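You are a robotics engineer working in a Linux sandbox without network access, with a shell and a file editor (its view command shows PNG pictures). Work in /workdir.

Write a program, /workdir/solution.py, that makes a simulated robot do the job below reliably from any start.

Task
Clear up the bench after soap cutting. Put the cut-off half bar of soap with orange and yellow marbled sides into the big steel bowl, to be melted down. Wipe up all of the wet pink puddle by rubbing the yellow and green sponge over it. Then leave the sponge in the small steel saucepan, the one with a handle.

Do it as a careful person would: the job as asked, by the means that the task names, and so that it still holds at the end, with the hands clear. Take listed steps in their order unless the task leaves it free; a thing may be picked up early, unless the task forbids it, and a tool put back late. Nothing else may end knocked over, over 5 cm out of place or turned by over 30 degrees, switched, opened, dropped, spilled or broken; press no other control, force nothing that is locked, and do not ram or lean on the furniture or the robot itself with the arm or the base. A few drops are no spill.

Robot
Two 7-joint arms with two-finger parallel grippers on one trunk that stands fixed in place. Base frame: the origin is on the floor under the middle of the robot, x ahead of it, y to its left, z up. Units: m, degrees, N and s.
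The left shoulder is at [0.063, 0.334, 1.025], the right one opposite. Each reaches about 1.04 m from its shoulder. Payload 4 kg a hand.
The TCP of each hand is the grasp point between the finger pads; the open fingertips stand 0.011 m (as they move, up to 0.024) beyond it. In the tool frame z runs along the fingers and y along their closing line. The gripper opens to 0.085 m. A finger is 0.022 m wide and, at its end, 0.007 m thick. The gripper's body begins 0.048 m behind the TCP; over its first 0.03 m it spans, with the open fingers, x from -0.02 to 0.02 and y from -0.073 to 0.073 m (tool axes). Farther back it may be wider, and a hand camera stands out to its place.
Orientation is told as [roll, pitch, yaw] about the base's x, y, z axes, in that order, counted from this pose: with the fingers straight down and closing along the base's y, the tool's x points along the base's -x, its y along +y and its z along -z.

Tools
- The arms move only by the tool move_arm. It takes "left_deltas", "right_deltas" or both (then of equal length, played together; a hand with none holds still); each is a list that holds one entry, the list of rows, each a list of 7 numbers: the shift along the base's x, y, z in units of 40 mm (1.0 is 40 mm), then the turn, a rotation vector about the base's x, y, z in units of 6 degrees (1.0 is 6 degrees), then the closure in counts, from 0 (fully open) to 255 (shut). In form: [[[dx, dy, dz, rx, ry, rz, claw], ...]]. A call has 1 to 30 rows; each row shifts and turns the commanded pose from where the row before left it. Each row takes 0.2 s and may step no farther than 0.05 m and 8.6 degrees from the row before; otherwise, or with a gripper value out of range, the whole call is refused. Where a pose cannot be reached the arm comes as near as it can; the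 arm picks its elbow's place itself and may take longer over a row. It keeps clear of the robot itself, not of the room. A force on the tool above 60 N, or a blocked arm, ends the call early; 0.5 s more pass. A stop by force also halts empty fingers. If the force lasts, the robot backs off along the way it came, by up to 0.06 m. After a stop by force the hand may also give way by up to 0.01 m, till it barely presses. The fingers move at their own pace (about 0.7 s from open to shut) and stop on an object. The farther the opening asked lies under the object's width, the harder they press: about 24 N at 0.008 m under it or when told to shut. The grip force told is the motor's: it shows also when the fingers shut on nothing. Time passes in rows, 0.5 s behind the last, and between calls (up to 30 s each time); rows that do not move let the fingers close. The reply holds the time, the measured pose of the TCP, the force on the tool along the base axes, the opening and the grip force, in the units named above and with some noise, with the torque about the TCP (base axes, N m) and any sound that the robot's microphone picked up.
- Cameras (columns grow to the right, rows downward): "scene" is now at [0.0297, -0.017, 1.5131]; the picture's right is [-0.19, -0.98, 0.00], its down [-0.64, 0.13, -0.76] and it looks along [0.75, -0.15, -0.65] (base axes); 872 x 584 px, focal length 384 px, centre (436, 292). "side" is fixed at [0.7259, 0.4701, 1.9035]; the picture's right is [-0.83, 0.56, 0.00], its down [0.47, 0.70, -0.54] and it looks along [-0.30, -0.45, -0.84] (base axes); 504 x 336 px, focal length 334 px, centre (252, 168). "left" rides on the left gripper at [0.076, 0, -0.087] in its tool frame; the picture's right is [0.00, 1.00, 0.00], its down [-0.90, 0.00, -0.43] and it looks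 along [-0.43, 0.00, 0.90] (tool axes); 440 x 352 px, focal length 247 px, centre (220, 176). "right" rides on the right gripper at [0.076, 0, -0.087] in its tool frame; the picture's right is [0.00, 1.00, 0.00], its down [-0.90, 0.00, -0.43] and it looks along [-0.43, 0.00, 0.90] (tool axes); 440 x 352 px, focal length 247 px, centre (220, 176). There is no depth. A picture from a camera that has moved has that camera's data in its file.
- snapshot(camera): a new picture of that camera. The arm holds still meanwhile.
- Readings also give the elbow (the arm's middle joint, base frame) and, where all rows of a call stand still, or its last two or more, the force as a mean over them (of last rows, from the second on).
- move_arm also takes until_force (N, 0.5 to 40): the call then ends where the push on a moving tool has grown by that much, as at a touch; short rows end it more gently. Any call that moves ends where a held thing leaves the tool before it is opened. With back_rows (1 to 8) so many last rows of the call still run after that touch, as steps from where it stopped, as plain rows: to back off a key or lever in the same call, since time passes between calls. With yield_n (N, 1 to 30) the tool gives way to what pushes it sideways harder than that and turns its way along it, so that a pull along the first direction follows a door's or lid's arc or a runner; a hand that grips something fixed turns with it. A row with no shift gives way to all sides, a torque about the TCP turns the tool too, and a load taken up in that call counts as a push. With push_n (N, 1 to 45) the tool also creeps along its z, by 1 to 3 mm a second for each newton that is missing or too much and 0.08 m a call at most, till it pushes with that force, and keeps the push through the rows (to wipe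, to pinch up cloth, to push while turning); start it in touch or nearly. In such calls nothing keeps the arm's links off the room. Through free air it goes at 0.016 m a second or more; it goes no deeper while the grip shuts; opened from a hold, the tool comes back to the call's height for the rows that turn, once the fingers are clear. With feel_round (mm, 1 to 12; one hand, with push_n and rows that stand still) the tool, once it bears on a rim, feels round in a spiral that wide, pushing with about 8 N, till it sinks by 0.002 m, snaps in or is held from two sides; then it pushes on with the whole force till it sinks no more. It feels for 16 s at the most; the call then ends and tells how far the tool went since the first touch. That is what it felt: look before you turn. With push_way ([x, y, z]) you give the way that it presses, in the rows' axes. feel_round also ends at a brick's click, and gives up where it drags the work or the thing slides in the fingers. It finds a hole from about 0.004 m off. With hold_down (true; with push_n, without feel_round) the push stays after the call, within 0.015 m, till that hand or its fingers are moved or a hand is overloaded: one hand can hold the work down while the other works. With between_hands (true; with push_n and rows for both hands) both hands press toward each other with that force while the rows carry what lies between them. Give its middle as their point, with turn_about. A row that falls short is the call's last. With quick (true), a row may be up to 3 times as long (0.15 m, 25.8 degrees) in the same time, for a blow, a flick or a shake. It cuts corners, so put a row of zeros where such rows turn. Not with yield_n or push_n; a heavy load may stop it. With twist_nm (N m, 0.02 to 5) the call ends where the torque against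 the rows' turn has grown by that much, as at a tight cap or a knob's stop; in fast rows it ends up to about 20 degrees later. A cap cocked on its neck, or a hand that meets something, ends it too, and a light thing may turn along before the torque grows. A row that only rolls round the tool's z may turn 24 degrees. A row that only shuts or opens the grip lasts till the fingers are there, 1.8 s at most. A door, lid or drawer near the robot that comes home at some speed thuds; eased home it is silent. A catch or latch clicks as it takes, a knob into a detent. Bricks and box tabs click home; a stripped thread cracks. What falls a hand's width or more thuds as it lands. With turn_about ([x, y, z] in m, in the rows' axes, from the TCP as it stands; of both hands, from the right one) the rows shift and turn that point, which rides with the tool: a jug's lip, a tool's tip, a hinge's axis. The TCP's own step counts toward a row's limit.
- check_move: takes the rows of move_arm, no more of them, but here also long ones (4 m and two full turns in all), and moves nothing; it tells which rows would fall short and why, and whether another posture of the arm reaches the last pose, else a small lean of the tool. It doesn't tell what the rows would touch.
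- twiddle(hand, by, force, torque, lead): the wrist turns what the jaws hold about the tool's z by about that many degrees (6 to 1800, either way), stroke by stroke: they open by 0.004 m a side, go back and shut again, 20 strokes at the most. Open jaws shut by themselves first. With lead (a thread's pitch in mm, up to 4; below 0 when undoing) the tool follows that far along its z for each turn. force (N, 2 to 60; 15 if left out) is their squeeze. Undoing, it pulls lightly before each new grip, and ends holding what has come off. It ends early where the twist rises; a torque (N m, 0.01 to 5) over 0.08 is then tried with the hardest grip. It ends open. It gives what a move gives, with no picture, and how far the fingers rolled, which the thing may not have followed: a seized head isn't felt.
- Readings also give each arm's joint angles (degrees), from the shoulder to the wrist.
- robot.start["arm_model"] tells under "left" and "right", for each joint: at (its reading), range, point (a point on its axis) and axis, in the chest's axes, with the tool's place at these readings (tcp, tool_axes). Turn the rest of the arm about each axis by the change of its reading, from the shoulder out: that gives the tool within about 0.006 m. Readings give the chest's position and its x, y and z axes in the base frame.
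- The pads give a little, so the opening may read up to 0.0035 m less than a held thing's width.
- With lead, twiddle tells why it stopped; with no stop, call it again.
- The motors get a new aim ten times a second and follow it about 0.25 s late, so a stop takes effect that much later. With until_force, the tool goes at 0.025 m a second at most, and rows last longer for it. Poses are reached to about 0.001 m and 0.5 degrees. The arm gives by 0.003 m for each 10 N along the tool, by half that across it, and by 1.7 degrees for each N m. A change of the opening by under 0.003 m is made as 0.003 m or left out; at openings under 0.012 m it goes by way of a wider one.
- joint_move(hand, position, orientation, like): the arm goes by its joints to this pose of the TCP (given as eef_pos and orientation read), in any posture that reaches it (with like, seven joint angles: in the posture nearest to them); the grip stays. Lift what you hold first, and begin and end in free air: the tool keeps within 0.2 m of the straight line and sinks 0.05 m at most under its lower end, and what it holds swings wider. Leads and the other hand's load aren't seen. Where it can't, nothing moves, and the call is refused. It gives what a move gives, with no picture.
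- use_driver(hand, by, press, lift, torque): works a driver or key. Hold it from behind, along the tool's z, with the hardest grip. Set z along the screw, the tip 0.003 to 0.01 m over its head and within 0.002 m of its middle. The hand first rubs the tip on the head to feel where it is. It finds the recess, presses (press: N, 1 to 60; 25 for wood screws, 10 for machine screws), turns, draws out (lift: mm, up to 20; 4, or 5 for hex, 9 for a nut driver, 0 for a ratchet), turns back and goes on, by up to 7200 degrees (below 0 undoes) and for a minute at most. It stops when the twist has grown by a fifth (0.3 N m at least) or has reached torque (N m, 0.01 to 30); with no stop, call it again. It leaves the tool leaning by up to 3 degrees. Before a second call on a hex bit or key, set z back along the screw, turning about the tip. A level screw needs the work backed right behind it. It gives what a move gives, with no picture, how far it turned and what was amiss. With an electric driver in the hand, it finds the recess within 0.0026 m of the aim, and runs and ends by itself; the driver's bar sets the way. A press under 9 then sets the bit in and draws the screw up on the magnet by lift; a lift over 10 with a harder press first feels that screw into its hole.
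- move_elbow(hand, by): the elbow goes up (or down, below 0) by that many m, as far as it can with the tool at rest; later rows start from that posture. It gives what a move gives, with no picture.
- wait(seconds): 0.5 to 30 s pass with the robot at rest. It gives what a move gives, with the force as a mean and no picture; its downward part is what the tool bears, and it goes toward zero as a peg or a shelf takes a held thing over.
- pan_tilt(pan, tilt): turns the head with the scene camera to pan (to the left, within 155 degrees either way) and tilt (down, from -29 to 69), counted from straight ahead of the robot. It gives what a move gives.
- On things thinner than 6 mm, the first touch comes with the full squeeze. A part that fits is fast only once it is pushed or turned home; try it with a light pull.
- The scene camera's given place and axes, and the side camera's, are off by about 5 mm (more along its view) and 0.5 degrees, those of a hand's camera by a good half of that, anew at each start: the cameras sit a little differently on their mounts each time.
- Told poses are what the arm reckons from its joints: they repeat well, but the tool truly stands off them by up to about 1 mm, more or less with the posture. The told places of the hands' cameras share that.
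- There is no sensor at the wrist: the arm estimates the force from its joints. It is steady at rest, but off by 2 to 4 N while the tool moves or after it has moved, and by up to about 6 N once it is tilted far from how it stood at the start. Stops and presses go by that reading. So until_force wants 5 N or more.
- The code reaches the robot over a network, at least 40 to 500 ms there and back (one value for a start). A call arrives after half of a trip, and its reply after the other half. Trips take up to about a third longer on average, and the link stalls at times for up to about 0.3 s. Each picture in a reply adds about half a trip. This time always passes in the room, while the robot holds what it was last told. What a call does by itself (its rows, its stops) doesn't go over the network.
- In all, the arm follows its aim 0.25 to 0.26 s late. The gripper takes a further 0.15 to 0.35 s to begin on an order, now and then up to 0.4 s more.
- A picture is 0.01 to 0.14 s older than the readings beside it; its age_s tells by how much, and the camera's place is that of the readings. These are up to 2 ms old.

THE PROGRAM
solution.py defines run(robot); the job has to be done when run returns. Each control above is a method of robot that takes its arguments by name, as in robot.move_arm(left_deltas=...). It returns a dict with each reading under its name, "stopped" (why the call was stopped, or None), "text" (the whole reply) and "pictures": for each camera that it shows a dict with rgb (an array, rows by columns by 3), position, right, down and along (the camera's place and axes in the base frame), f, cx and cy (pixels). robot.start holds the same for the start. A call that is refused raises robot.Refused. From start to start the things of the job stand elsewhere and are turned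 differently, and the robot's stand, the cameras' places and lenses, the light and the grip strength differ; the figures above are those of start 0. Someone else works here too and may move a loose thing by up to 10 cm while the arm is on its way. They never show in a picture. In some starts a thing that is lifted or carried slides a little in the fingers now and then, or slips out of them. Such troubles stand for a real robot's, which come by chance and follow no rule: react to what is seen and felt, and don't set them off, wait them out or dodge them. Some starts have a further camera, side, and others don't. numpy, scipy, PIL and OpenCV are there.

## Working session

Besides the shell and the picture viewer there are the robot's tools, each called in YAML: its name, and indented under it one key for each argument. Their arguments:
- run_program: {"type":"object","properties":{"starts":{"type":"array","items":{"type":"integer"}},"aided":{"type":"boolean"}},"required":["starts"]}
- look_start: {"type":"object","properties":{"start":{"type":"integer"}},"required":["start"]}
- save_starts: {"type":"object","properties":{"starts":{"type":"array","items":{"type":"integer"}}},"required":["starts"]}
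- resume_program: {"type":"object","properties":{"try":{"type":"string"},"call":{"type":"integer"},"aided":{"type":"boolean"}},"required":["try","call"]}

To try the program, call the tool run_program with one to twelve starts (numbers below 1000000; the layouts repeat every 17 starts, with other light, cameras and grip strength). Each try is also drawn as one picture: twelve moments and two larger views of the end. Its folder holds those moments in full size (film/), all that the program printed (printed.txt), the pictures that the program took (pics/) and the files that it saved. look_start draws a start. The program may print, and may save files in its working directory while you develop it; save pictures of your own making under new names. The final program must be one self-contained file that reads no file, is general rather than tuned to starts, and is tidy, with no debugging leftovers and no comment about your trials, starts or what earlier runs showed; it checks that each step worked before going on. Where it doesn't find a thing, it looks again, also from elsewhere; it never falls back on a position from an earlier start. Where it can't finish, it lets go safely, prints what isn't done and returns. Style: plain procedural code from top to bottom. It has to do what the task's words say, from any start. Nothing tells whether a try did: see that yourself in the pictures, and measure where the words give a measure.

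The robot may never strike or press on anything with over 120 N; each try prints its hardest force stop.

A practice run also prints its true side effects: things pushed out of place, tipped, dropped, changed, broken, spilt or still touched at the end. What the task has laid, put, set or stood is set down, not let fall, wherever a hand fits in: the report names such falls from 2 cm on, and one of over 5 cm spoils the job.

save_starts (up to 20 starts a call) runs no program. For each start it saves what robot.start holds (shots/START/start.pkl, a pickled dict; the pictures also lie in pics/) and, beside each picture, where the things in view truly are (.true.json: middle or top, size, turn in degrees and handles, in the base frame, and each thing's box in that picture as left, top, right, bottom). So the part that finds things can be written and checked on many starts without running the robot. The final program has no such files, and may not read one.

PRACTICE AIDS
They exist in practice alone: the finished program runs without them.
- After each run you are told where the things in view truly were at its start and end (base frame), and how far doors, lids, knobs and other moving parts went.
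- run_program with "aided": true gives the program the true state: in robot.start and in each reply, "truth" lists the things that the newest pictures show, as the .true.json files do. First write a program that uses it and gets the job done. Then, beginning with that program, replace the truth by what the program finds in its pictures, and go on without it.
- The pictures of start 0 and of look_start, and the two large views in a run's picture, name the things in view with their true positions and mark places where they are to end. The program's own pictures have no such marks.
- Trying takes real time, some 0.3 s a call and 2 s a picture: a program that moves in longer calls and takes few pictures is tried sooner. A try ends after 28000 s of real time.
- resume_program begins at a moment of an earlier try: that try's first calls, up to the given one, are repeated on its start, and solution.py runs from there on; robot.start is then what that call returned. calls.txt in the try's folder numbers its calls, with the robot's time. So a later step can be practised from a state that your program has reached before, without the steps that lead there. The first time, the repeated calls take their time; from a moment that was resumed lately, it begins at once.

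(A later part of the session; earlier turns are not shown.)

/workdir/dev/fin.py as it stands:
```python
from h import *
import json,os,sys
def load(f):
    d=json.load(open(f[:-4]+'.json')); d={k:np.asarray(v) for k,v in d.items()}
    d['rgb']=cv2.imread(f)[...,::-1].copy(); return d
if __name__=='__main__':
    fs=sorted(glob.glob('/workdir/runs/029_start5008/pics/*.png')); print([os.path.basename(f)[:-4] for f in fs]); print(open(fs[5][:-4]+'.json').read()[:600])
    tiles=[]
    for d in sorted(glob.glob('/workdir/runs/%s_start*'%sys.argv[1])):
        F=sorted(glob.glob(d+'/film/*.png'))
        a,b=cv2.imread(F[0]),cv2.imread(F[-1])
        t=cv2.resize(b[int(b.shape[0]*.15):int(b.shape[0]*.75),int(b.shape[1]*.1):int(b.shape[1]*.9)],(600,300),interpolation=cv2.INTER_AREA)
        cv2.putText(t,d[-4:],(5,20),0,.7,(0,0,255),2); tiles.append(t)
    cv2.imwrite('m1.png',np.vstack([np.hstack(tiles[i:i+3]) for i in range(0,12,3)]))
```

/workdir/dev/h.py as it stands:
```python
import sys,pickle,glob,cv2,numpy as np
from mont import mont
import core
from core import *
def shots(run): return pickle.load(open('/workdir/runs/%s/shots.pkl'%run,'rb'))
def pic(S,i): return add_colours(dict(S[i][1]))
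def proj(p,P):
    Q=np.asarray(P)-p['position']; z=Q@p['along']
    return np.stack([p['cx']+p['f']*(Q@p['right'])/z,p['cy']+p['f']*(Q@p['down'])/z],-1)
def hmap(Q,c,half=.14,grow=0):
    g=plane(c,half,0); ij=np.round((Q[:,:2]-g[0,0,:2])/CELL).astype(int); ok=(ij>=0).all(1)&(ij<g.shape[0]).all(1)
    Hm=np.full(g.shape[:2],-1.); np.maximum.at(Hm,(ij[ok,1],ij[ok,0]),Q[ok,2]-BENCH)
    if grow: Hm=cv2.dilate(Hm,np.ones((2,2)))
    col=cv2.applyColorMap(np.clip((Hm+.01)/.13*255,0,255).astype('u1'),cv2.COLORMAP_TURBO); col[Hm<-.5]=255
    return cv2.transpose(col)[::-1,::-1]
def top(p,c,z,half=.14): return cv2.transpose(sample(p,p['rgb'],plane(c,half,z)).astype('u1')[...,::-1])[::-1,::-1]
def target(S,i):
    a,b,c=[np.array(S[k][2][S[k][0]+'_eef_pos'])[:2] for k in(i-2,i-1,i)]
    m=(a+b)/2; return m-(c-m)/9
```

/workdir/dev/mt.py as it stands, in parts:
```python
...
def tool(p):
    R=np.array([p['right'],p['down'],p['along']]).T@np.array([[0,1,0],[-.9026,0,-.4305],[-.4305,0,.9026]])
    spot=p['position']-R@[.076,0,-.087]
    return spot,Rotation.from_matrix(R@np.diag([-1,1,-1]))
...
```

run_program:
  starts: [6001,6002,6003,6004,6005,6006,6007,6008,6009,6010,6011,6012]

```text
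start 6001: the program ran to its end; ended at 191 s after 111 calls; force stops 0; side effects: none; picture: runs/032_start6001/film.png
truly, at the start (base frame, m): marbled soap half bar middle [0.496, 0.359, 0.879], turned -90.0 degrees; steel mixing bowl middle [0.593, 0.007, 0.922], turned 178.0 degrees; sponge middle [0.534, -0.271, 0.876]; milk pan middle [0.536, -0.498, 0.909], turned -56.0 degrees; tar soap bar middle [0.54, 0.217, 0.9], turned -90.0 degrees; tar soap bar middle [0.536, 0.211, 0.873], turned -90.0 degrees; plain soap bar middle [0.579, 0.373, 0.929], turned -90.0 degrees; charcoal soap bar middle [0.63, 0.299, 0.893], turned -90.0 degrees
truly, at the end (base frame, m): marbled soap half bar middle [0.59, 0.007, 0.883], turned -82.0 degrees; steel mixing bowl middle [0.593, 0.007, 0.922], turned 178.0 degrees; sponge middle [0.497, -0.434, 0.881]; milk pan middle [0.536, -0.498, 0.909], turned -56.0 degrees; clay soap bar middle [0.558, 0.514, 0.893], turned -90.0 degrees; plain soap bar middle [0.579, 0.373, 0.929], turned -90.0 degrees; clay soap bar middle [0.58, 0.514, 0.893], turned -90.0 degrees; plain soap bar middle [0.577, 0.39, 0.9], turned -90.0 degrees; rose soap bar middle [0.602, 0.515, 0.893], turned -90.0 degrees; rose soap bar middle [0.622, 0.514, 0.892], turned -90.0 degrees; plain soap bar middle [0.577, 0.391, 0.873], turned -90.0 degrees; rose soap bar middle [0.645, 0.514, 0.892], turned -90.0 degrees; sage soap bar middle [0.645, 0.41, 0.893], turned -90.0 degrees; rose soap bar middle [0.671, 0.515, 0.893], turned -90.0 degrees; sage soap bar middle [0.669, 0.409, 0.893], turned -90.0 degrees; oat soap bar middle [0.697, 0.515, 0.893], turned -90.0 degrees
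truly, parts that move: press ram slides from 0 (shut) to 38 (open) mm: -0 at the start, -0 to -0 on the way, -0 at the end; press lever turns from 0 (shut) to 90 (open) degrees: -0 at the start, -0 to -0 on the way, -0 at the end; kitchen scale tare button slides from 0 (shut) to 2 (open) mm: -0 at the start, -0 to -0 on the way, -0 at the end

start 6002: the program ran to its end; ended at 193 s after 132 calls; force stops 0; side effects: none; picture: runs/032_start6002/film.png
truly, at the start (base frame, m): marbled soap half bar middle [0.431, 0.471, 0.879], turned -95.0 degrees; steel mixing bowl middle [0.57, 0.09, 0.922], turned -90.0 degrees; sponge middle [0.465, -0.142, 0.876]; milk pan middle [0.521, -0.418, 0.909], turned -142.0 degrees; tar soap bar middle [0.49, 0.267, 0.9], turned -90.0 degrees; tar soap bar middle [0.486, 0.261, 0.873], turned -90.0 degrees; plain soap bar middle [0.529, 0.423, 0.929], turned -90.0 degrees; charcoal soap bar middle [0.58, 0.349, 0.893], turned -90.0 degrees
truly, at the end (base frame, m): marbled soap half bar middle [0.566, 0.09, 0.883], turned -76.0 degrees; steel mixing bowl middle [0.57, 0.09, 0.922], turned -90.0 degrees; sponge middle [0.581, -0.376, 0.881]; milk pan middle [0.521, -0.418, 0.909], turned -142.0 degrees; plain soap bar middle [0.529, 0.423, 0.929], turned -90.0 degrees; plain soap bar middle [0.527, 0.44, 0.9], turned -90.0 degrees; clay soap bar middle [0.508, 0.564, 0.893], turned -90.0 degrees; clay soap bar middle [0.53, 0.564, 0.893], turned -90.0 degrees; rose soap bar middle [0.552, 0.565, 0.893], turned -90.0 degrees; plain soap bar middle [0.527, 0.441, 0.873], turned -90.0 degrees; rose soap bar middle [0.572, 0.564, 0.892], turned -90.0 degrees; sage soap bar middle [0.595,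 0.46, 0.893], turned -90.0 degrees; rose soap bar middle [0.595, 0.564, 0.892], turned -90.0 degrees; sage soap bar middle [0.619, 0.459, 0.893], turned -90.0 degrees; rose soap bar middle [0.621, 0.565, 0.893], turned -90.0 degrees; charcoal soap bar middle [0.58, 0.349, 0.893], turned -90.0 degrees
truly, parts that move: press ram slides from 0 (shut) to 38 (open) mm: -0 at the start, -0 to -0 on the way, -0 at the end; press lever turns from 0 (shut) to 90 (open) degrees: -0 at the start, -0 to -0 on the way, -0 at the end; kitchen scale tare button slides from 0 (shut) to 2 (open) mm: -0 at the start, -0 to -0 on the way, -0 at the end

start 6003: the program ran to its end; ended at 207 s after 111 calls; force stops 0; side effects: none; picture: runs/032_start6003/film.png
truly, at the start (base frame, m): marbled soap half bar middle [0.439, 0.398, 0.879], turned -113.0 degrees; steel mixing bowl middle [0.57, 0.09, 0.922], turned -90.0 degrees; sponge middle [0.439, -0.109, 0.876]; milk pan middle [0.475, -0.349, 0.909], turned -109.0 degrees; tar soap bar middle [0.49, 0.267, 0.9], turned -90.0 degrees; tar soap bar middle [0.486, 0.261, 0.873], turned -90.0 degrees; plain soap bar middle [0.529, 0.423, 0.929], turned -90.0 degrees; charcoal soap bar middle [0.58, 0.349, 0.893], turned -90.0 degrees; plain soap bar middle [0.527, 0.44, 0.9], turned -90.0 degrees; plum soap bar middle [0.615, 0.351, 0.894], turned -90.0 degrees
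truly, at the end (base frame, m): marbled soap half bar middle [0.564, 0.087, 0.883], turned -77.0 degrees; steel mixing bowl middle [0.57, 0.09, 0.922], turned -90.0 degrees; sponge middle [0.5, -0.282, 0.881]; milk pan middle [0.475, -0.349, 0.909], turned -109.0 degrees; plain soap bar middle [0.529, 0.423, 0.929], turned -90.0 degrees; plain soap bar middle [0.527, 0.44, 0.9], turned -90.0 degrees; clay soap bar middle [0.508, 0.564, 0.893], turned -90.0 degrees; clay soap bar middle [0.53, 0.564, 0.893], turned -90.0 degrees; rose soap bar middle [0.552, 0.565, 0.893], turned -90.0 degrees; plain soap bar middle [0.527, 0.441, 0.873], turned -90.0 degrees; rose soap bar middle [0.572, 0.564, 0.892], turned -90.0 degrees; sage soap bar middle [0.595, 0.46, 0.893], turned -90.0 degrees; rose soap bar middle [0.595, 0.564, 0.892], turned -90.0 degrees; sage soap bar middle [0.619, 0.459, 0.893], turned -90.0 degrees; rose soap bar middle [0.621, 0.565, 0.893], turned -90.0 degrees; charcoal soap bar middle [0.58, 0.349, 0.893], turned -90.0 degrees
truly, parts that move: press ram slides from 0 (shut) to 38 (open) mm: -0 at the start, -0 to -0 on the way, -0 at the end; press lever turns from 0 (shut) to 90 (open) degrees: -0 at the start, -0 to -0 on the way, -0 at the end; kitchen scale tare button slides from 0 (shut) to 2 (open) mm: -0 at the start, -0 to -0 on the way, -0 at the end

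start 6004: the program ran to its end; ended at 194 s after 112 calls; force stops 0; side effects: none; picture: runs/032_start6004/film.png
truly, at the start (base frame, m): marbled soap half bar middle [0.436, 0.47, 0.879], turned -120.0 degrees; steel mixing bowl middle [0.57, 0.09, 0.922], turned -90.0 degrees; sponge middle [0.54, -0.275, 0.876]; milk pan middle [0.505, -0.604, 0.909], turned -154.0 degrees; tar soap bar middle [0.49, 0.267, 0.9], turned -90.0 degrees; tar soap bar middle [0.486, 0.261, 0.873], turned -90.0 degrees; charcoal soap bar middle [0.58, 0.349, 0.893], turned -90.0 degrees; plain soap bar middle [0.529, 0.423, 0.929], turned -90.0 degrees
truly, at the end (base frame, m): marbled soap half bar middle [0.566, 0.087, 0.883], turned -76.0 degrees; steel mixing bowl middle [0.57, 0.09, 0.922], turned -90.0 degrees; sponge middle [0.572, -0.576, 0.881]; milk pan middle [0.505, -0.604, 0.909], turned -154.0 degrees; plain soap bar middle [0.529, 0.423, 0.929], turned -90.0 degrees; plain soap bar middle [0.527, 0.44, 0.9], turned -90.0 degrees; clay soap bar middle [0.508, 0.564, 0.893], turned -90.0 degrees; clay soap bar middle [0.53, 0.564, 0.893], turned -90.0 degrees; rose soap bar middle [0.552, 0.565, 0.893], turned -90.0 degrees; plain soap bar middle [0.527, 0.441, 0.873], turned -90.0 degrees; rose soap bar middle [0.572, 0.564, 0.892], turned -90.0 degrees; sage soap bar middle [0.595, 0.46, 0.893], turned -90.0 degrees; rose soap bar middle [0.595, 0.564, 0.892], turned -90.0 degrees; sage soap bar middle [0.619, 0.459, 0.893], turned -90.0 degrees; rose soap bar middle [0.621, 0.565, 0.893], turned -90.0 degrees; charcoal soap bar middle [0.58, 0.349, 0.893], turned -90.0 degrees
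truly, parts that move: press ram slides from 0 (shut) to 38 (open) mm: -0 at the start, -0 to -0 on the way, -0 at the end; press lever turns from 0 (shut) to 90 (open) degrees: -0 at the start, -0 to -0 on the way, -0 at the end; kitchen scale tare button slides from 0 (shut) to 2 (open) mm: -0 at the start, -0 to -0 on the way, -0 at the end

start 6005: the program ran to its end; ended at 168 s after 111 calls; force stops 0; side effects: none; picture: runs/032_start6005/film.png
truly, at the start (base frame, m): marbled soap half bar middle [0.445, 0.459, 0.879], turned -90.0 degrees; steel mixing bowl middle [0.57, 0.14, 0.922], turned -90.0 degrees; sponge middle [0.443, -0.147, 0.876]; milk pan middle [0.497, -0.623, 0.909], turned -66.0 degrees; tar soap bar middle [0.49, 0.317, 0.9], turned -90.0 degrees; tar soap bar middle [0.486, 0.311, 0.873], turned -90.0 degrees
truly, at the end (base frame, m): marbled soap half bar middle [0.565, 0.137, 0.883], turned -71.0 degrees; steel mixing bowl middle [0.57, 0.14, 0.922], turned -90.0 degrees; sponge middle [0.467, -0.553, 0.881]; milk pan middle [0.497, -0.623, 0.909], turned -66.0 degrees; plain soap bar middle [0.529, 0.473, 0.929], turned -90.0 degrees; plain soap bar middle [0.527, 0.49, 0.9], turned -90.0 degrees; clay soap bar middle [0.508, 0.614, 0.893], turned -90.0 degrees; plain soap bar middle [0.527, 0.491, 0.873], turned -90.0 degrees; clay soap bar middle [0.53, 0.614, 0.893], turned -90.0 degrees; rose soap bar middle [0.552, 0.615, 0.893], turned -90.0 degrees; tar soap bar middle [0.49, 0.317, 0.9], turned -90.0 degrees; sage soap bar middle [0.595, 0.51, 0.893], turned -90.0 degrees; charcoal soap bar middle [0.579, 0.399, 0.893], turned -90.0 degrees; rose soap bar middle [0.572, 0.614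, 0.892], turned -90.0 degrees; sage soap bar middle [0.619, 0.509, 0.893], turned -90.0 degrees; rose soap bar middle [0.595, 0.614, 0.892], turned -90.0 degrees
truly, parts that move: press ram slides from 0 (shut) to 38 (open) mm: -0 at the start, -0 to -0 on the way, -0 at the end; press lever turns from 0 (shut) to 90 (open) degrees: -0 at the start, -0 to -0 on the way, -0 at the end; kitchen scale tare button slides from 0 (shut) to 2 (open) mm: -0 at the start, -0 to -0 on the way, -0 at the end

start 6006: the program ran to its end; ended at 191 s after 129 calls; force stops 0; side effects: none; picture: runs/032_start6006/film.png
truly, at the start (base frame, m): marbled soap half bar middle [0.439, 0.426, 0.879], turned -114.0 degrees; steel mixing bowl middle [0.57, 0.09, 0.922], turned -90.0 degrees; sponge middle [0.456, -0.15, 0.876]; milk pan middle [0.512, -0.648, 0.909], turned -83.0 degrees; tar soap bar middle [0.49, 0.267, 0.9], turned -90.0 degrees; tar soap bar middle [0.486, 0.261, 0.873], turned -90.0 degrees; charcoal soap bar middle [0.579, 0.349, 0.893], turned -90.0 degrees; plain soap bar middle [0.529, 0.423, 0.929], turned -90.0 degrees
truly, at the end (base frame, m): marbled soap half bar middle [0.564, 0.094, 0.883], turned -76.0 degrees; steel mixing bowl middle [0.57, 0.09, 0.922], turned -90.0 degrees; sponge middle [0.506, -0.574, 0.881]; milk pan middle [0.512, -0.648, 0.909], turned -83.0 degrees; plain soap bar middle [0.529, 0.423, 0.929], turned -90.0 degrees; plain soap bar middle [0.527, 0.44, 0.9], turned -90.0 degrees; clay soap bar middle [0.508, 0.564, 0.893], turned -90.0 degrees; clay soap bar middle [0.53, 0.564, 0.893], turned -90.0 degrees; rose soap bar middle [0.552, 0.565, 0.893], turned -90.0 degrees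; plain soap bar middle [0.527, 0.441, 0.873], turned -90.0 degrees; rose soap bar middle [0.572, 0.564, 0.892], turned -90.0 degrees; sage soap bar middle [0.595, 0.46, 0.893], turned -90.0 degrees; rose soap bar middle [0.595, 0.564, 0.892], turned -90.0 degrees; sage soap bar middle [0.619, 0.459, 0.893], turned -90.0 degrees; rose soap bar middle [0.621, 0.565, 0.893], turned -90.0 degrees; charcoal soap bar middle [0.579, 0.349, 0.893], turned -90.0 degrees
truly, parts that move: press ram slides from 0 (shut) to 38 (open) mm: -0 at the start, -0 to -0 on the way, -0 at the end; press lever turns from 0 (shut) to 90 (open) degrees: -0 at the start, -0 to -0 on the way, -0 at the end; kitchen scale tare button slides from 0 (shut) to 2 (open) mm: -0 at the start, -0 to -0 on the way, -0 at the end

start 6007: the program ran to its end; ended at 229 s after 111 calls; force stops 0; side effects: none; picture: runs/032_start6007/film.png
truly, at the start (base frame, m): marbled soap half bar middle [0.495, 0.409, 0.879], turned -90.0 degrees; steel mixing bowl middle [0.62, 0.09, 0.922], turned -90.0 degrees; sponge middle [0.536, -0.179, 0.876]; milk pan middle [0.558, -0.536, 0.909], turned -17.0 degrees; tar soap bar middle [0.54, 0.267, 0.9], turned -90.0 degrees; tar soap bar middle [0.536, 0.261, 0.873], turned -90.0 degrees
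truly, at the end (base frame, m): marbled soap half bar middle [0.613, 0.086, 0.883], turned -74.0 degrees; steel mixing bowl middle [0.62, 0.09, 0.922], turned -90.0 degrees; sponge middle [0.484, -0.509, 0.881]; milk pan middle [0.558, -0.536, 0.909], turned -17.0 degrees; plain soap bar middle [0.579, 0.423, 0.929], turned -90.0 degrees; clay soap bar middle [0.558, 0.564, 0.893], turned -90.0 degrees; plain soap bar middle [0.577, 0.44, 0.9], turned -90.0 degrees; clay soap bar middle [0.58, 0.564, 0.893], turned -90.0 degrees; rose soap bar middle [0.602, 0.565, 0.893], turned -90.0 degrees; plain soap bar middle [0.577, 0.441, 0.873], turned -90.0 degrees; rose soap bar middle [0.622, 0.564, 0.892], turned -90.0 degrees; sage soap bar middle [0.645, 0.46, 0.893], turned -90.0 degrees; rose soap bar middle [0.645, 0.564, 0.892], turned -90.0 degrees; tar soap bar middle [0.54, 0.267, 0.9], turned -90.0 degrees; sage soap bar middle [0.669, 0.459, 0.893], turned -90.0 degrees; charcoal soap bar middle [0.629, 0.349, 0.893], turned -90.0 degrees
truly, parts that move: press ram slides from 0 (shut) to 38 (open) mm: -0 at the start, -0 to -0 on the way, -0 at the end; press lever turns from 0 (shut) to 90 (open) degrees: -0 at the start, -0 to -0 on the way, -0 at the end; kitchen scale tare button slides from 0 (shut) to 2 (open) mm: -0 at the start, -0 to -0 on the way, -0 at the end

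start 6008: the program ran to its end; ended at 214 s after 144 calls; force stops 0; side effects: none; picture: runs/032_start6008/film.png
truly, at the start (base frame, m): marbled soap half bar middle [0.528, 0.395, 0.879], turned -92.0 degrees; steel mixing bowl middle [0.67, 0.04, 0.922], turned -90.0 degrees; sponge middle [0.549, -0.24, 0.876]; milk pan middle [0.705, -0.513, 0.909], turned 86.0 degrees; tar soap bar middle [0.59, 0.217, 0.9], turned -90.0 degrees; tar soap bar middle [0.586, 0.211, 0.873], turned -90.0 degrees
truly, at the end (base frame, m): marbled soap half bar middle [0.665, 0.039, 0.883], turned -77.0 degrees; steel mixing bowl middle [0.67, 0.04, 0.922], turned -90.0 degrees; sponge middle [0.692, -0.589, 0.881]; milk pan middle [0.705, -0.513, 0.909], turned 86.0 degrees; clay soap bar middle [0.608, 0.514, 0.893], turned -90.0 degrees; plain soap bar middle [0.629, 0.373, 0.929], turned -90.0 degrees; clay soap bar middle [0.63, 0.514, 0.893], turned -90.0 degrees; plain soap bar middle [0.627, 0.39, 0.9], turned -90.0 degrees; rose soap bar middle [0.652, 0.515, 0.893], turned -90.0 degrees; rose soap bar middle [0.672, 0.514, 0.892], turned -90.0 degrees; plain soap bar middle [0.627, 0.391, 0.873], turned -90.0 degrees; rose soap bar middle [0.695, 0.514, 0.892], turned -90.0 degrees; sage soap bar middle [0.695, 0.41, 0.893], turned -90.0 degrees; rose soap bar middle [0.721, 0.515, 0.893], turned -90.0 degrees
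truly, parts that move: press ram slides from 0 (shut) to 38 (open) mm: -0 at the start, -0 to -0 on the way, -0 at the end; press lever turns from 0 (shut) to 90 (open) degrees: -0 at the start, -0 to -0 on the way, -0 at the end; kitchen scale tare button slides from 0 (shut) to 2 (open) mm: -0 at the start, -0 to -0 on the way, -0 at the end; pink pigment pump slides from 0 (shut) to 13 (open) mm: -0 at the start, -0 to -0 on the way, -0 at the end

start 6009: the program ran to its end; ended at 232 s after 142 calls; force stops 0; side effects: none; picture: runs/032_start6009/film.png
truly, at the start (base frame, m): marbled soap half bar middle [0.487, 0.435, 0.879], turned 85.0 degrees; steel mixing bowl middle [0.62, 0.09, 0.922], turned -90.0 degrees; sponge middle [0.518, -0.215, 0.876]; milk pan middle [0.553, -0.629, 0.909], turned -158.0 degrees; tar soap bar middle [0.54, 0.267, 0.9], turned -90.0 degrees; tar soap bar middle [0.536, 0.261, 0.873], turned -90.0 degrees
truly, at the end (base frame, m): marbled soap half bar middle [0.615, 0.09, 0.883], turned 105.0 degrees; steel mixing bowl middle [0.62, 0.09, 0.922], turned -90.0 degrees; sponge middle [0.621, -0.607, 0.881]; milk pan middle [0.553, -0.629, 0.909], turned -158.0 degrees; plain soap bar middle [0.579, 0.423, 0.929], turned -90.0 degrees; clay soap bar middle [0.558, 0.564, 0.893], turned -90.0 degrees; plain soap bar middle [0.577, 0.44, 0.9], turned -90.0 degrees; clay soap bar middle [0.58, 0.564, 0.893], turned -90.0 degrees; rose soap bar middle [0.602, 0.565, 0.893], turned -90.0 degrees; plain soap bar middle [0.577, 0.441, 0.873], turned -90.0 degrees; rose soap bar middle [0.622, 0.564, 0.892], turned -90.0 degrees; sage soap bar middle [0.645, 0.46, 0.893], turned -90.0 degrees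; rose soap bar middle [0.645, 0.564, 0.892], turned -90.0 degrees; tar soap bar middle [0.54, 0.267, 0.9], turned -90.0 degrees; sage soap bar middle [0.669, 0.459, 0.893], turned -90.0 degrees; charcoal soap bar middle [0.63, 0.349, 0.893], turned -90.0 degrees
truly, parts that move: press ram slides from 0 (shut) to 38 (open) mm: -0 at the start, -0 to -0 on the way, -0 at the end; press lever turns from 0 (shut) to 90 (open) degrees: -0 at the start, -0 to -0 on the way, -0 at the end; kitchen scale tare button slides from 0 (shut) to 2 (open) mm: -0 at the start, -0 to -0 on the way, -0 at the end; pink pigment pump slides from 0 (shut) to 13 (open) mm: -0 at the start, -0 to -0 on the way, -0 at the end

start 6010: the program ran to its end; ended at 205 s after 112 calls; force stops 0; side effects: none; picture: runs/032_start6010/film.png
truly, at the start (base frame, m): marbled soap half bar middle [0.495, 0.459, 0.879], turned -90.0 degrees; steel mixing bowl middle [0.62, 0.14, 0.922], turned -90.0 degrees; sponge middle [0.634, -0.244, 0.876]; milk pan middle [0.529, -0.533, 0.909], turned -119.0 degrees; tar soap bar middle [0.54, 0.317, 0.9], turned -90.0 degrees; tar soap bar middle [0.536, 0.311, 0.873], turned -90.0 degrees
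truly, at the end (base frame, m): marbled soap half bar middle [0.615, 0.137, 0.883], turned -70.0 degrees; steel mixing bowl middle [0.62, 0.14, 0.922], turned -90.0 degrees; sponge middle [0.569, -0.471, 0.881]; milk pan middle [0.529, -0.533, 0.909], turned -119.0 degrees; plain soap bar middle [0.579, 0.473, 0.929], turned -90.0 degrees; plain soap bar middle [0.577, 0.49, 0.9], turned -90.0 degrees; clay soap bar middle [0.558, 0.614, 0.893], turned -90.0 degrees; plain soap bar middle [0.577, 0.491, 0.873], turned -90.0 degrees; clay soap bar middle [0.58, 0.614, 0.893], turned -90.0 degrees; tar soap bar middle [0.54, 0.317, 0.9], turned -90.0 degrees; rose soap bar middle [0.602, 0.615, 0.893], turned -90.0 degrees; sage soap bar middle [0.645, 0.51, 0.893], turned -90.0 degrees; charcoal soap bar middle [0.629, 0.399, 0.893], turned -90.0 degrees; rose soap bar middle [0.622, 0.614, 0.892], turned -90.0 degrees; tar soap bar middle [0.536, 0.311, 0.873], turned -90.0 degrees; sage soap bar middle [0.669, 0.509, 0.893], turned -90.0 degrees
truly, parts that move: press ram slides from 0 (shut) to 38 (open) mm: -0 at the start, -0 to -0 on the way, -0 at the end; press lever turns from 0 (shut) to 90 (open) degrees: -0 at the start, -0 to -0 on the way, -0 at the end; kitchen scale tare button slides from 0 (shut) to 2 (open) mm: -0 at the start, -0 to -0 on the way, -0 at the end

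start 6011: the program ran to its end; ended at 202 s after 112 calls; force stops 0; side effects: none; picture: runs/032_start6011/film.png
truly, at the start (base frame, m): marbled soap half bar middle [0.469, 0.408, 0.879], turned 88.0 degrees; steel mixing bowl middle [0.62, 0.09, 0.922], turned -90.0 degrees; sponge middle [0.492, -0.204, 0.876]; milk pan middle [0.544, -0.521, 0.909], turned -129.0 degrees; tar soap bar middle [0.54, 0.267, 0.9], turned -90.0 degrees; tar soap bar middle [0.536, 0.261, 0.873], turned -90.0 degrees
truly, at the end (base frame, m): marbled soap half bar middle [0.613, 0.092, 0.883], turned 106.0 degrees; steel mixing bowl middle [0.62, 0.09, 0.922], turned -90.0 degrees; sponge middle [0.591, -0.467, 0.881]; milk pan middle [0.544, -0.521, 0.909], turned -129.0 degrees; plain soap bar middle [0.579, 0.423, 0.929], turned -90.0 degrees; clay soap bar middle [0.558, 0.564, 0.893], turned -90.0 degrees; plain soap bar middle [0.577, 0.44, 0.9], turned -90.0 degrees; clay soap bar middle [0.58, 0.564, 0.893], turned -90.0 degrees; rose soap bar middle [0.602, 0.565, 0.893], turned -90.0 degrees; plain soap bar middle [0.577, 0.441, 0.873], turned -90.0 degrees; rose soap bar middle [0.622, 0.564, 0.892], turned -90.0 degrees; sage soap bar middle [0.645, 0.46, 0.893], turned -90.0 degrees; rose soap bar middle [0.645, 0.564, 0.892], turned -90.0 degrees; tar soap bar middle [0.54, 0.267, 0.9], turned -90.0 degrees; sage soap bar middle [0.669, 0.459, 0.893], turned -90.0 degrees; charcoal soap bar middle [0.629, 0.349, 0.893], turned -90.0 degrees
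truly, parts that move: press ram slides from 0 (shut) to 38 (open) mm: -0 at the start, -0 to -0 on the way, -0 at the end; press lever turns from 0 (shut) to 90 (open) degrees: -0 at the start, -0 to -0 on the way, -0 at the end; kitchen scale tare button slides from 0 (shut) to 2 (open) mm: -0 at the start, -0 to -0 on the way, -0 at the end; pink pigment pump slides from 0 (shut) to 13 (open) mm: -0 at the start, -0 to -0 on the way, -0 at the end

start 6012: the program ran to its end; ended at 230 s after 127 calls; force stops 0; side effects: none; picture: runs/032_start6012/film.png
truly, at the start (base frame, m): marbled soap half bar middle [0.438, 0.613, 0.879], turned 77.0 degrees; steel mixing bowl middle [0.57, 0.14, 0.922], turned -90.0 degrees; sponge middle [0.439, -0.139, 0.876]; milk pan middle [0.498, -0.438, 0.909], turned -45.0 degrees; tar soap bar middle [0.49, 0.317, 0.9], turned -90.0 degrees; tar soap bar middle [0.486, 0.311, 0.873], turned -90.0 degrees; plain soap bar middle [0.529, 0.473, 0.929], turned -90.0 degrees
truly, at the end (base frame, m): marbled soap half bar middle [0.565, 0.138, 0.883], turned -70.0 degrees; steel mixing bowl middle [0.57, 0.14, 0.922], turned -90.0 degrees; sponge middle [0.445, -0.384, 0.881]; milk pan middle [0.498, -0.438, 0.909], turned -45.0 degrees; plain soap bar middle [0.529, 0.473, 0.929], turned -90.0 degrees; plain soap bar middle [0.527, 0.49, 0.9], turned -90.0 degrees; clay soap bar middle [0.508, 0.614, 0.893], turned -90.0 degrees; plain soap bar middle [0.527, 0.491, 0.873], turned -90.0 degrees; clay soap bar middle [0.53, 0.614, 0.893], turned -90.0 degrees; tar soap bar middle [0.49, 0.317, 0.9], turned -90.0 degrees; rose soap bar middle [0.552, 0.615, 0.893], turned -90.0 degrees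; sage soap bar middle [0.595, 0.51, 0.893], turned -90.0 degrees; charcoal soap bar middle [0.58, 0.399, 0.893], turned -90.0 degrees; rose soap bar middle [0.572, 0.614, 0.892], turned -90.0 degrees; sage soap bar middle [0.619, 0.509, 0.893], turned -90.0 degrees; rose soap bar middle [0.595, 0.614, 0.892], turned -90.0 degrees
truly, parts that move: press ram slides from 0 (shut) to 38 (open) mm: -0 at the start, -0 to -0 on the way, -0 at the end; press lever turns from 0 (shut) to 90 (open) degrees: -0 at the start, -0 to -0 on the way, -0 at the end; kitchen scale tare button slides from 0 (shut) to 2 (open) mm: -0 at the start, -0 to -0 on the way, -0 at the end
```

```bash
cd /workdir/dev && python fin2.py 032 | sed 's/ head r2.*//' | grep -E "^60(02|06|08|09|12)"; cat ../runs/032_*/printed.txt | wc -c; python fin.py 032 >/dev/null; cp m1.png m2.png; cat > fin4.py <<'E'
from mt import *
T=[]
for s in (6002,6006,6008,6009,6012):
    fs=[f for f in sorted(glob.glob('/workdir/runs/032_start%d/pics/*_left.png'%s)) if '/000_' not in f]
    low=[f for f in fs if tool(load(f))[0][2]<.92]
    C=[l.split() for l in open('/workdir/runs/032_start%d/calls.txt'%s) if l[0].isdigit()]
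    for f in low[:-1]:
        n=int(os.path.basename(f)[:3]); nxt=int(os.path.basename(fs[fs.index(f)+1])[:3]); print(s,n,'calls to next picture',nxt-n)
        im=cv2.resize(cv2.imread(f),None,fx=.6,fy=.6); cv2.putText(im,'%s #%d'%(s,n),(5,20),0,.6,(0,0,255),2); T.append(im)
row=np.hstack(T); m=cv2.imread('m2.png'); row=cv2.resize(row,(1800,int(row.shape[0]*1800/row.shape[1])))
cv2.imwrite('m1.png',cv2.resize(np.vstack([m,row]),None,fx=.85,fy=.85,interpolation=cv2.INTER_AREA))
E
python fin4.py
```

```text
6002 head l230 head SCAN(0.434,0.472,67,h39) l115 SCAN(0.454,0.429,68,h38) SCAN(0.447,0.420,67,h39) l115 l41 l229 SCAN(0.568,0.090,85,h42)
6006 head l228 head SCAN(0.438,0.429,47,h38) l114 l40 SCAN(0.440,0.431,48,h38) l115 l41 l229 SCAN(0.564,0.097,85,h40)
6008 head l229 head SCAN(0.528,0.391,70,h38) l116 l40 SCAN(0.539,0.436,79,h39) l114 l39 SCAN(0.540,0.435,75,h39) l115 l40 l231 SCAN(0.661,0.037,85,h51)
6009 head l229 head SCAN(0.485,0.434,66,h38) l114 SCAN(0.513,0.464,65,h39) l108 l39 SCAN(0.511,0.453,62,h40) l109 l38 l229 SCAN(0.613,0.091,87,h41)
6012 head l229 head SCAN(0.438,0.617,56,h39) l114 l40 SCAN(0.428,0.602,55,h38) l116 l41 l229 SCAN(0.566,0.143,90,h39)
0
6006 26 calls to next picture 8
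6008 26 calls to next picture 9
6008 47 calls to next picture 7
6009 44 calls to next picture 7
6012 27 calls to next picture 7
```

View /workdir/dev/m1.png

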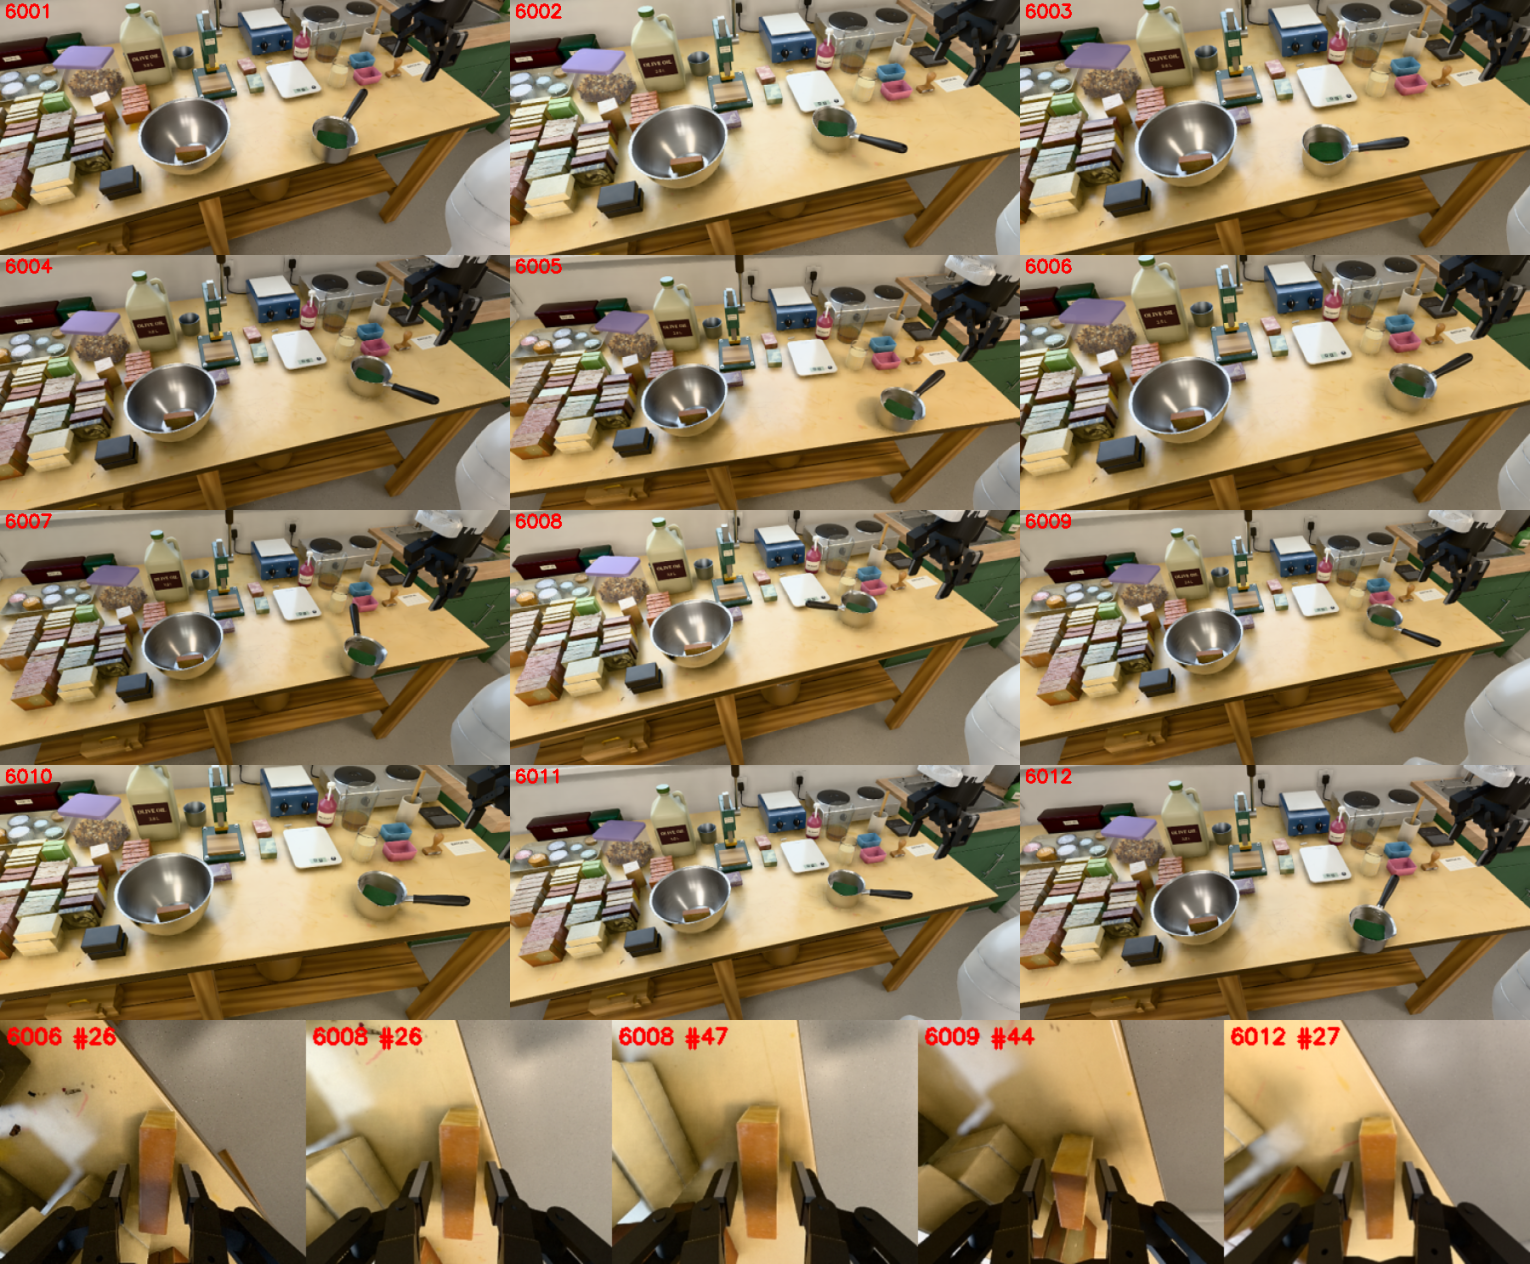

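```bash
cd /workdir/runs && for s in 6002 6006 6008 6009 6012; do echo -n "$s: "; awk 'NR>18 && NR<58 {printf "%s%.1f ", substr($4,1,1)=="s"?"|S":(substr($4,1,1)=="p"?"P":""), $2-t} {t=$2}' 032_start$s/calls.txt; echo; done; cd /workdir; cmp solution.py runs/032_start6012/solution.py && echo same; grep -nE "open\(|pickle|truth|TRACE" solution.py; grep -n "#" solution.py | grep -v -- "-----" | cut -c1-130; tail -17 solution.py
```

```text
6002: 1.3 |S0.1 3.3 1.1 1.6 1.5 1.4 |S0.1 1.2 |S0.0 1.0 |S0.1 1.2 3.0 |S0.0 1.4 |S0.0 1.0 |S0.1 3.6 1.4 1.3 |S0.1 3.5 |S0.1 1.4 1.6 1.3 1.0 2.5 |S0.1 0.8 1.0 6.3 1.2 2.7 0.8 1.9 1.7 
6006: 1.4 |S0.0 3.6 |S0.1 1.3 1.2 1.6 1.6 1.6 |S0.1 1.3 |S0.1 1.0 |S0.1 2.1 1.4 1.3 |S0.1 3.6 |S0.1 1.3 1.5 1.4 1.0 3.0 |S0.1 1.0 1.0 6.0 1.2 1.3 2.6 0.8 1.4 1.8 |S0.1 1.2 |S0.1 1.0 
6008: 1.4 |S0.1 3.8 |S0.1 1.5 1.9 1.4 0.8 1.7 1.0 |S0.1 1.3 |S0.1 1.1 |S0.1 1.5 1.6 1.4 |S0.1 3.7 |S0.1 1.6 1.4 1.6 1.6 1.0 |S0.2 1.3 |S0.1 1.2 |S0.1 1.7 1.6 1.4 |S0.1 3.7 |S0.1 1.6 1.6 
6009: 1.5 |S0.3 3.6 1.4 1.7 1.7 1.5 |S0.2 1.4 |S0.2 1.2 |S0.2 2.0 1.5 1.6 |S0.2 3.8 |S0.2 1.4 1.4 1.7 1.9 1.2 |S0.2 1.5 |S0.1 2.0 |S0.2 2.9 1.5 1.6 |S0.2 4.1 |S0.1 1.7 1.7 1.5 1.1 3.3 
6012: 1.7 |S0.3 3.9 |S0.4 1.6 1.8 1.9 1.8 2.3 |S0.3 1.5 |S0.2 1.4 |S0.3 4.8 1.9 1.6 |S0.3 4.0 |S0.3 1.9 1.9 1.6 1.1 4.7 |S0.3 1.3 1.3 6.8 1.4 3.0 1.1 1.8 2.1 |S0.3 1.6 |S0.4 1.3 |S0.4 
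same
12:BENCH = 0.86            # height of the bench top
13:HOVER = BENCH + 0.2     # height of the TCP on its way, above every rim
14:REACH = 0.8             # farthest work, level distance from a shoulder
15:CELL = 0.002            # cell of the maps seen from above
16:ZONE = (np.array([0.6, 0.0]), np.array([0.3, 0.85]))    # middle and half size of the area searched
21:# sides: the two across the length; colours: its colour class, then a looser one; skin: the colour of one face;
22:# play: opening to spare; squeeze: share of the width asked of the grip; offset: farthest grip from the middle;
23:# bulge: how far an end swells out in the grip
28:# wide, close: the least score of a vessel in a picture from the head and from a hand above it
32:now = {}        # the newest readings
33:claw = {}       # the closure asked of each hand
34:places = {}     # where things were last seen
35:mounts = {}     # how far each hand's camera sits off its told place, in the hand's axes
214:    # points on the outline of a fingertip, each with the way out of it
593:    # each part: from and to along the hand, from and to across it, and how far behind the TCP it begins


def run(robot):
    note(robot.start)
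    places.clear()
    mounts.clear()
    claw.update(left=0, right=0)
    for hand in SIDE:
        unfold(robot, hand)
    if not soap_into_bowl(robot):
        print('Not done: the soap is not in the bowl.')
    wiped, stowed = wipe_and_stow(robot)
    if not wiped:
        print('Not done: the puddle is not wiped up.')
    if not stowed:
        print('Not done: the sponge is not in the saucepan.')
    park(robot)
```

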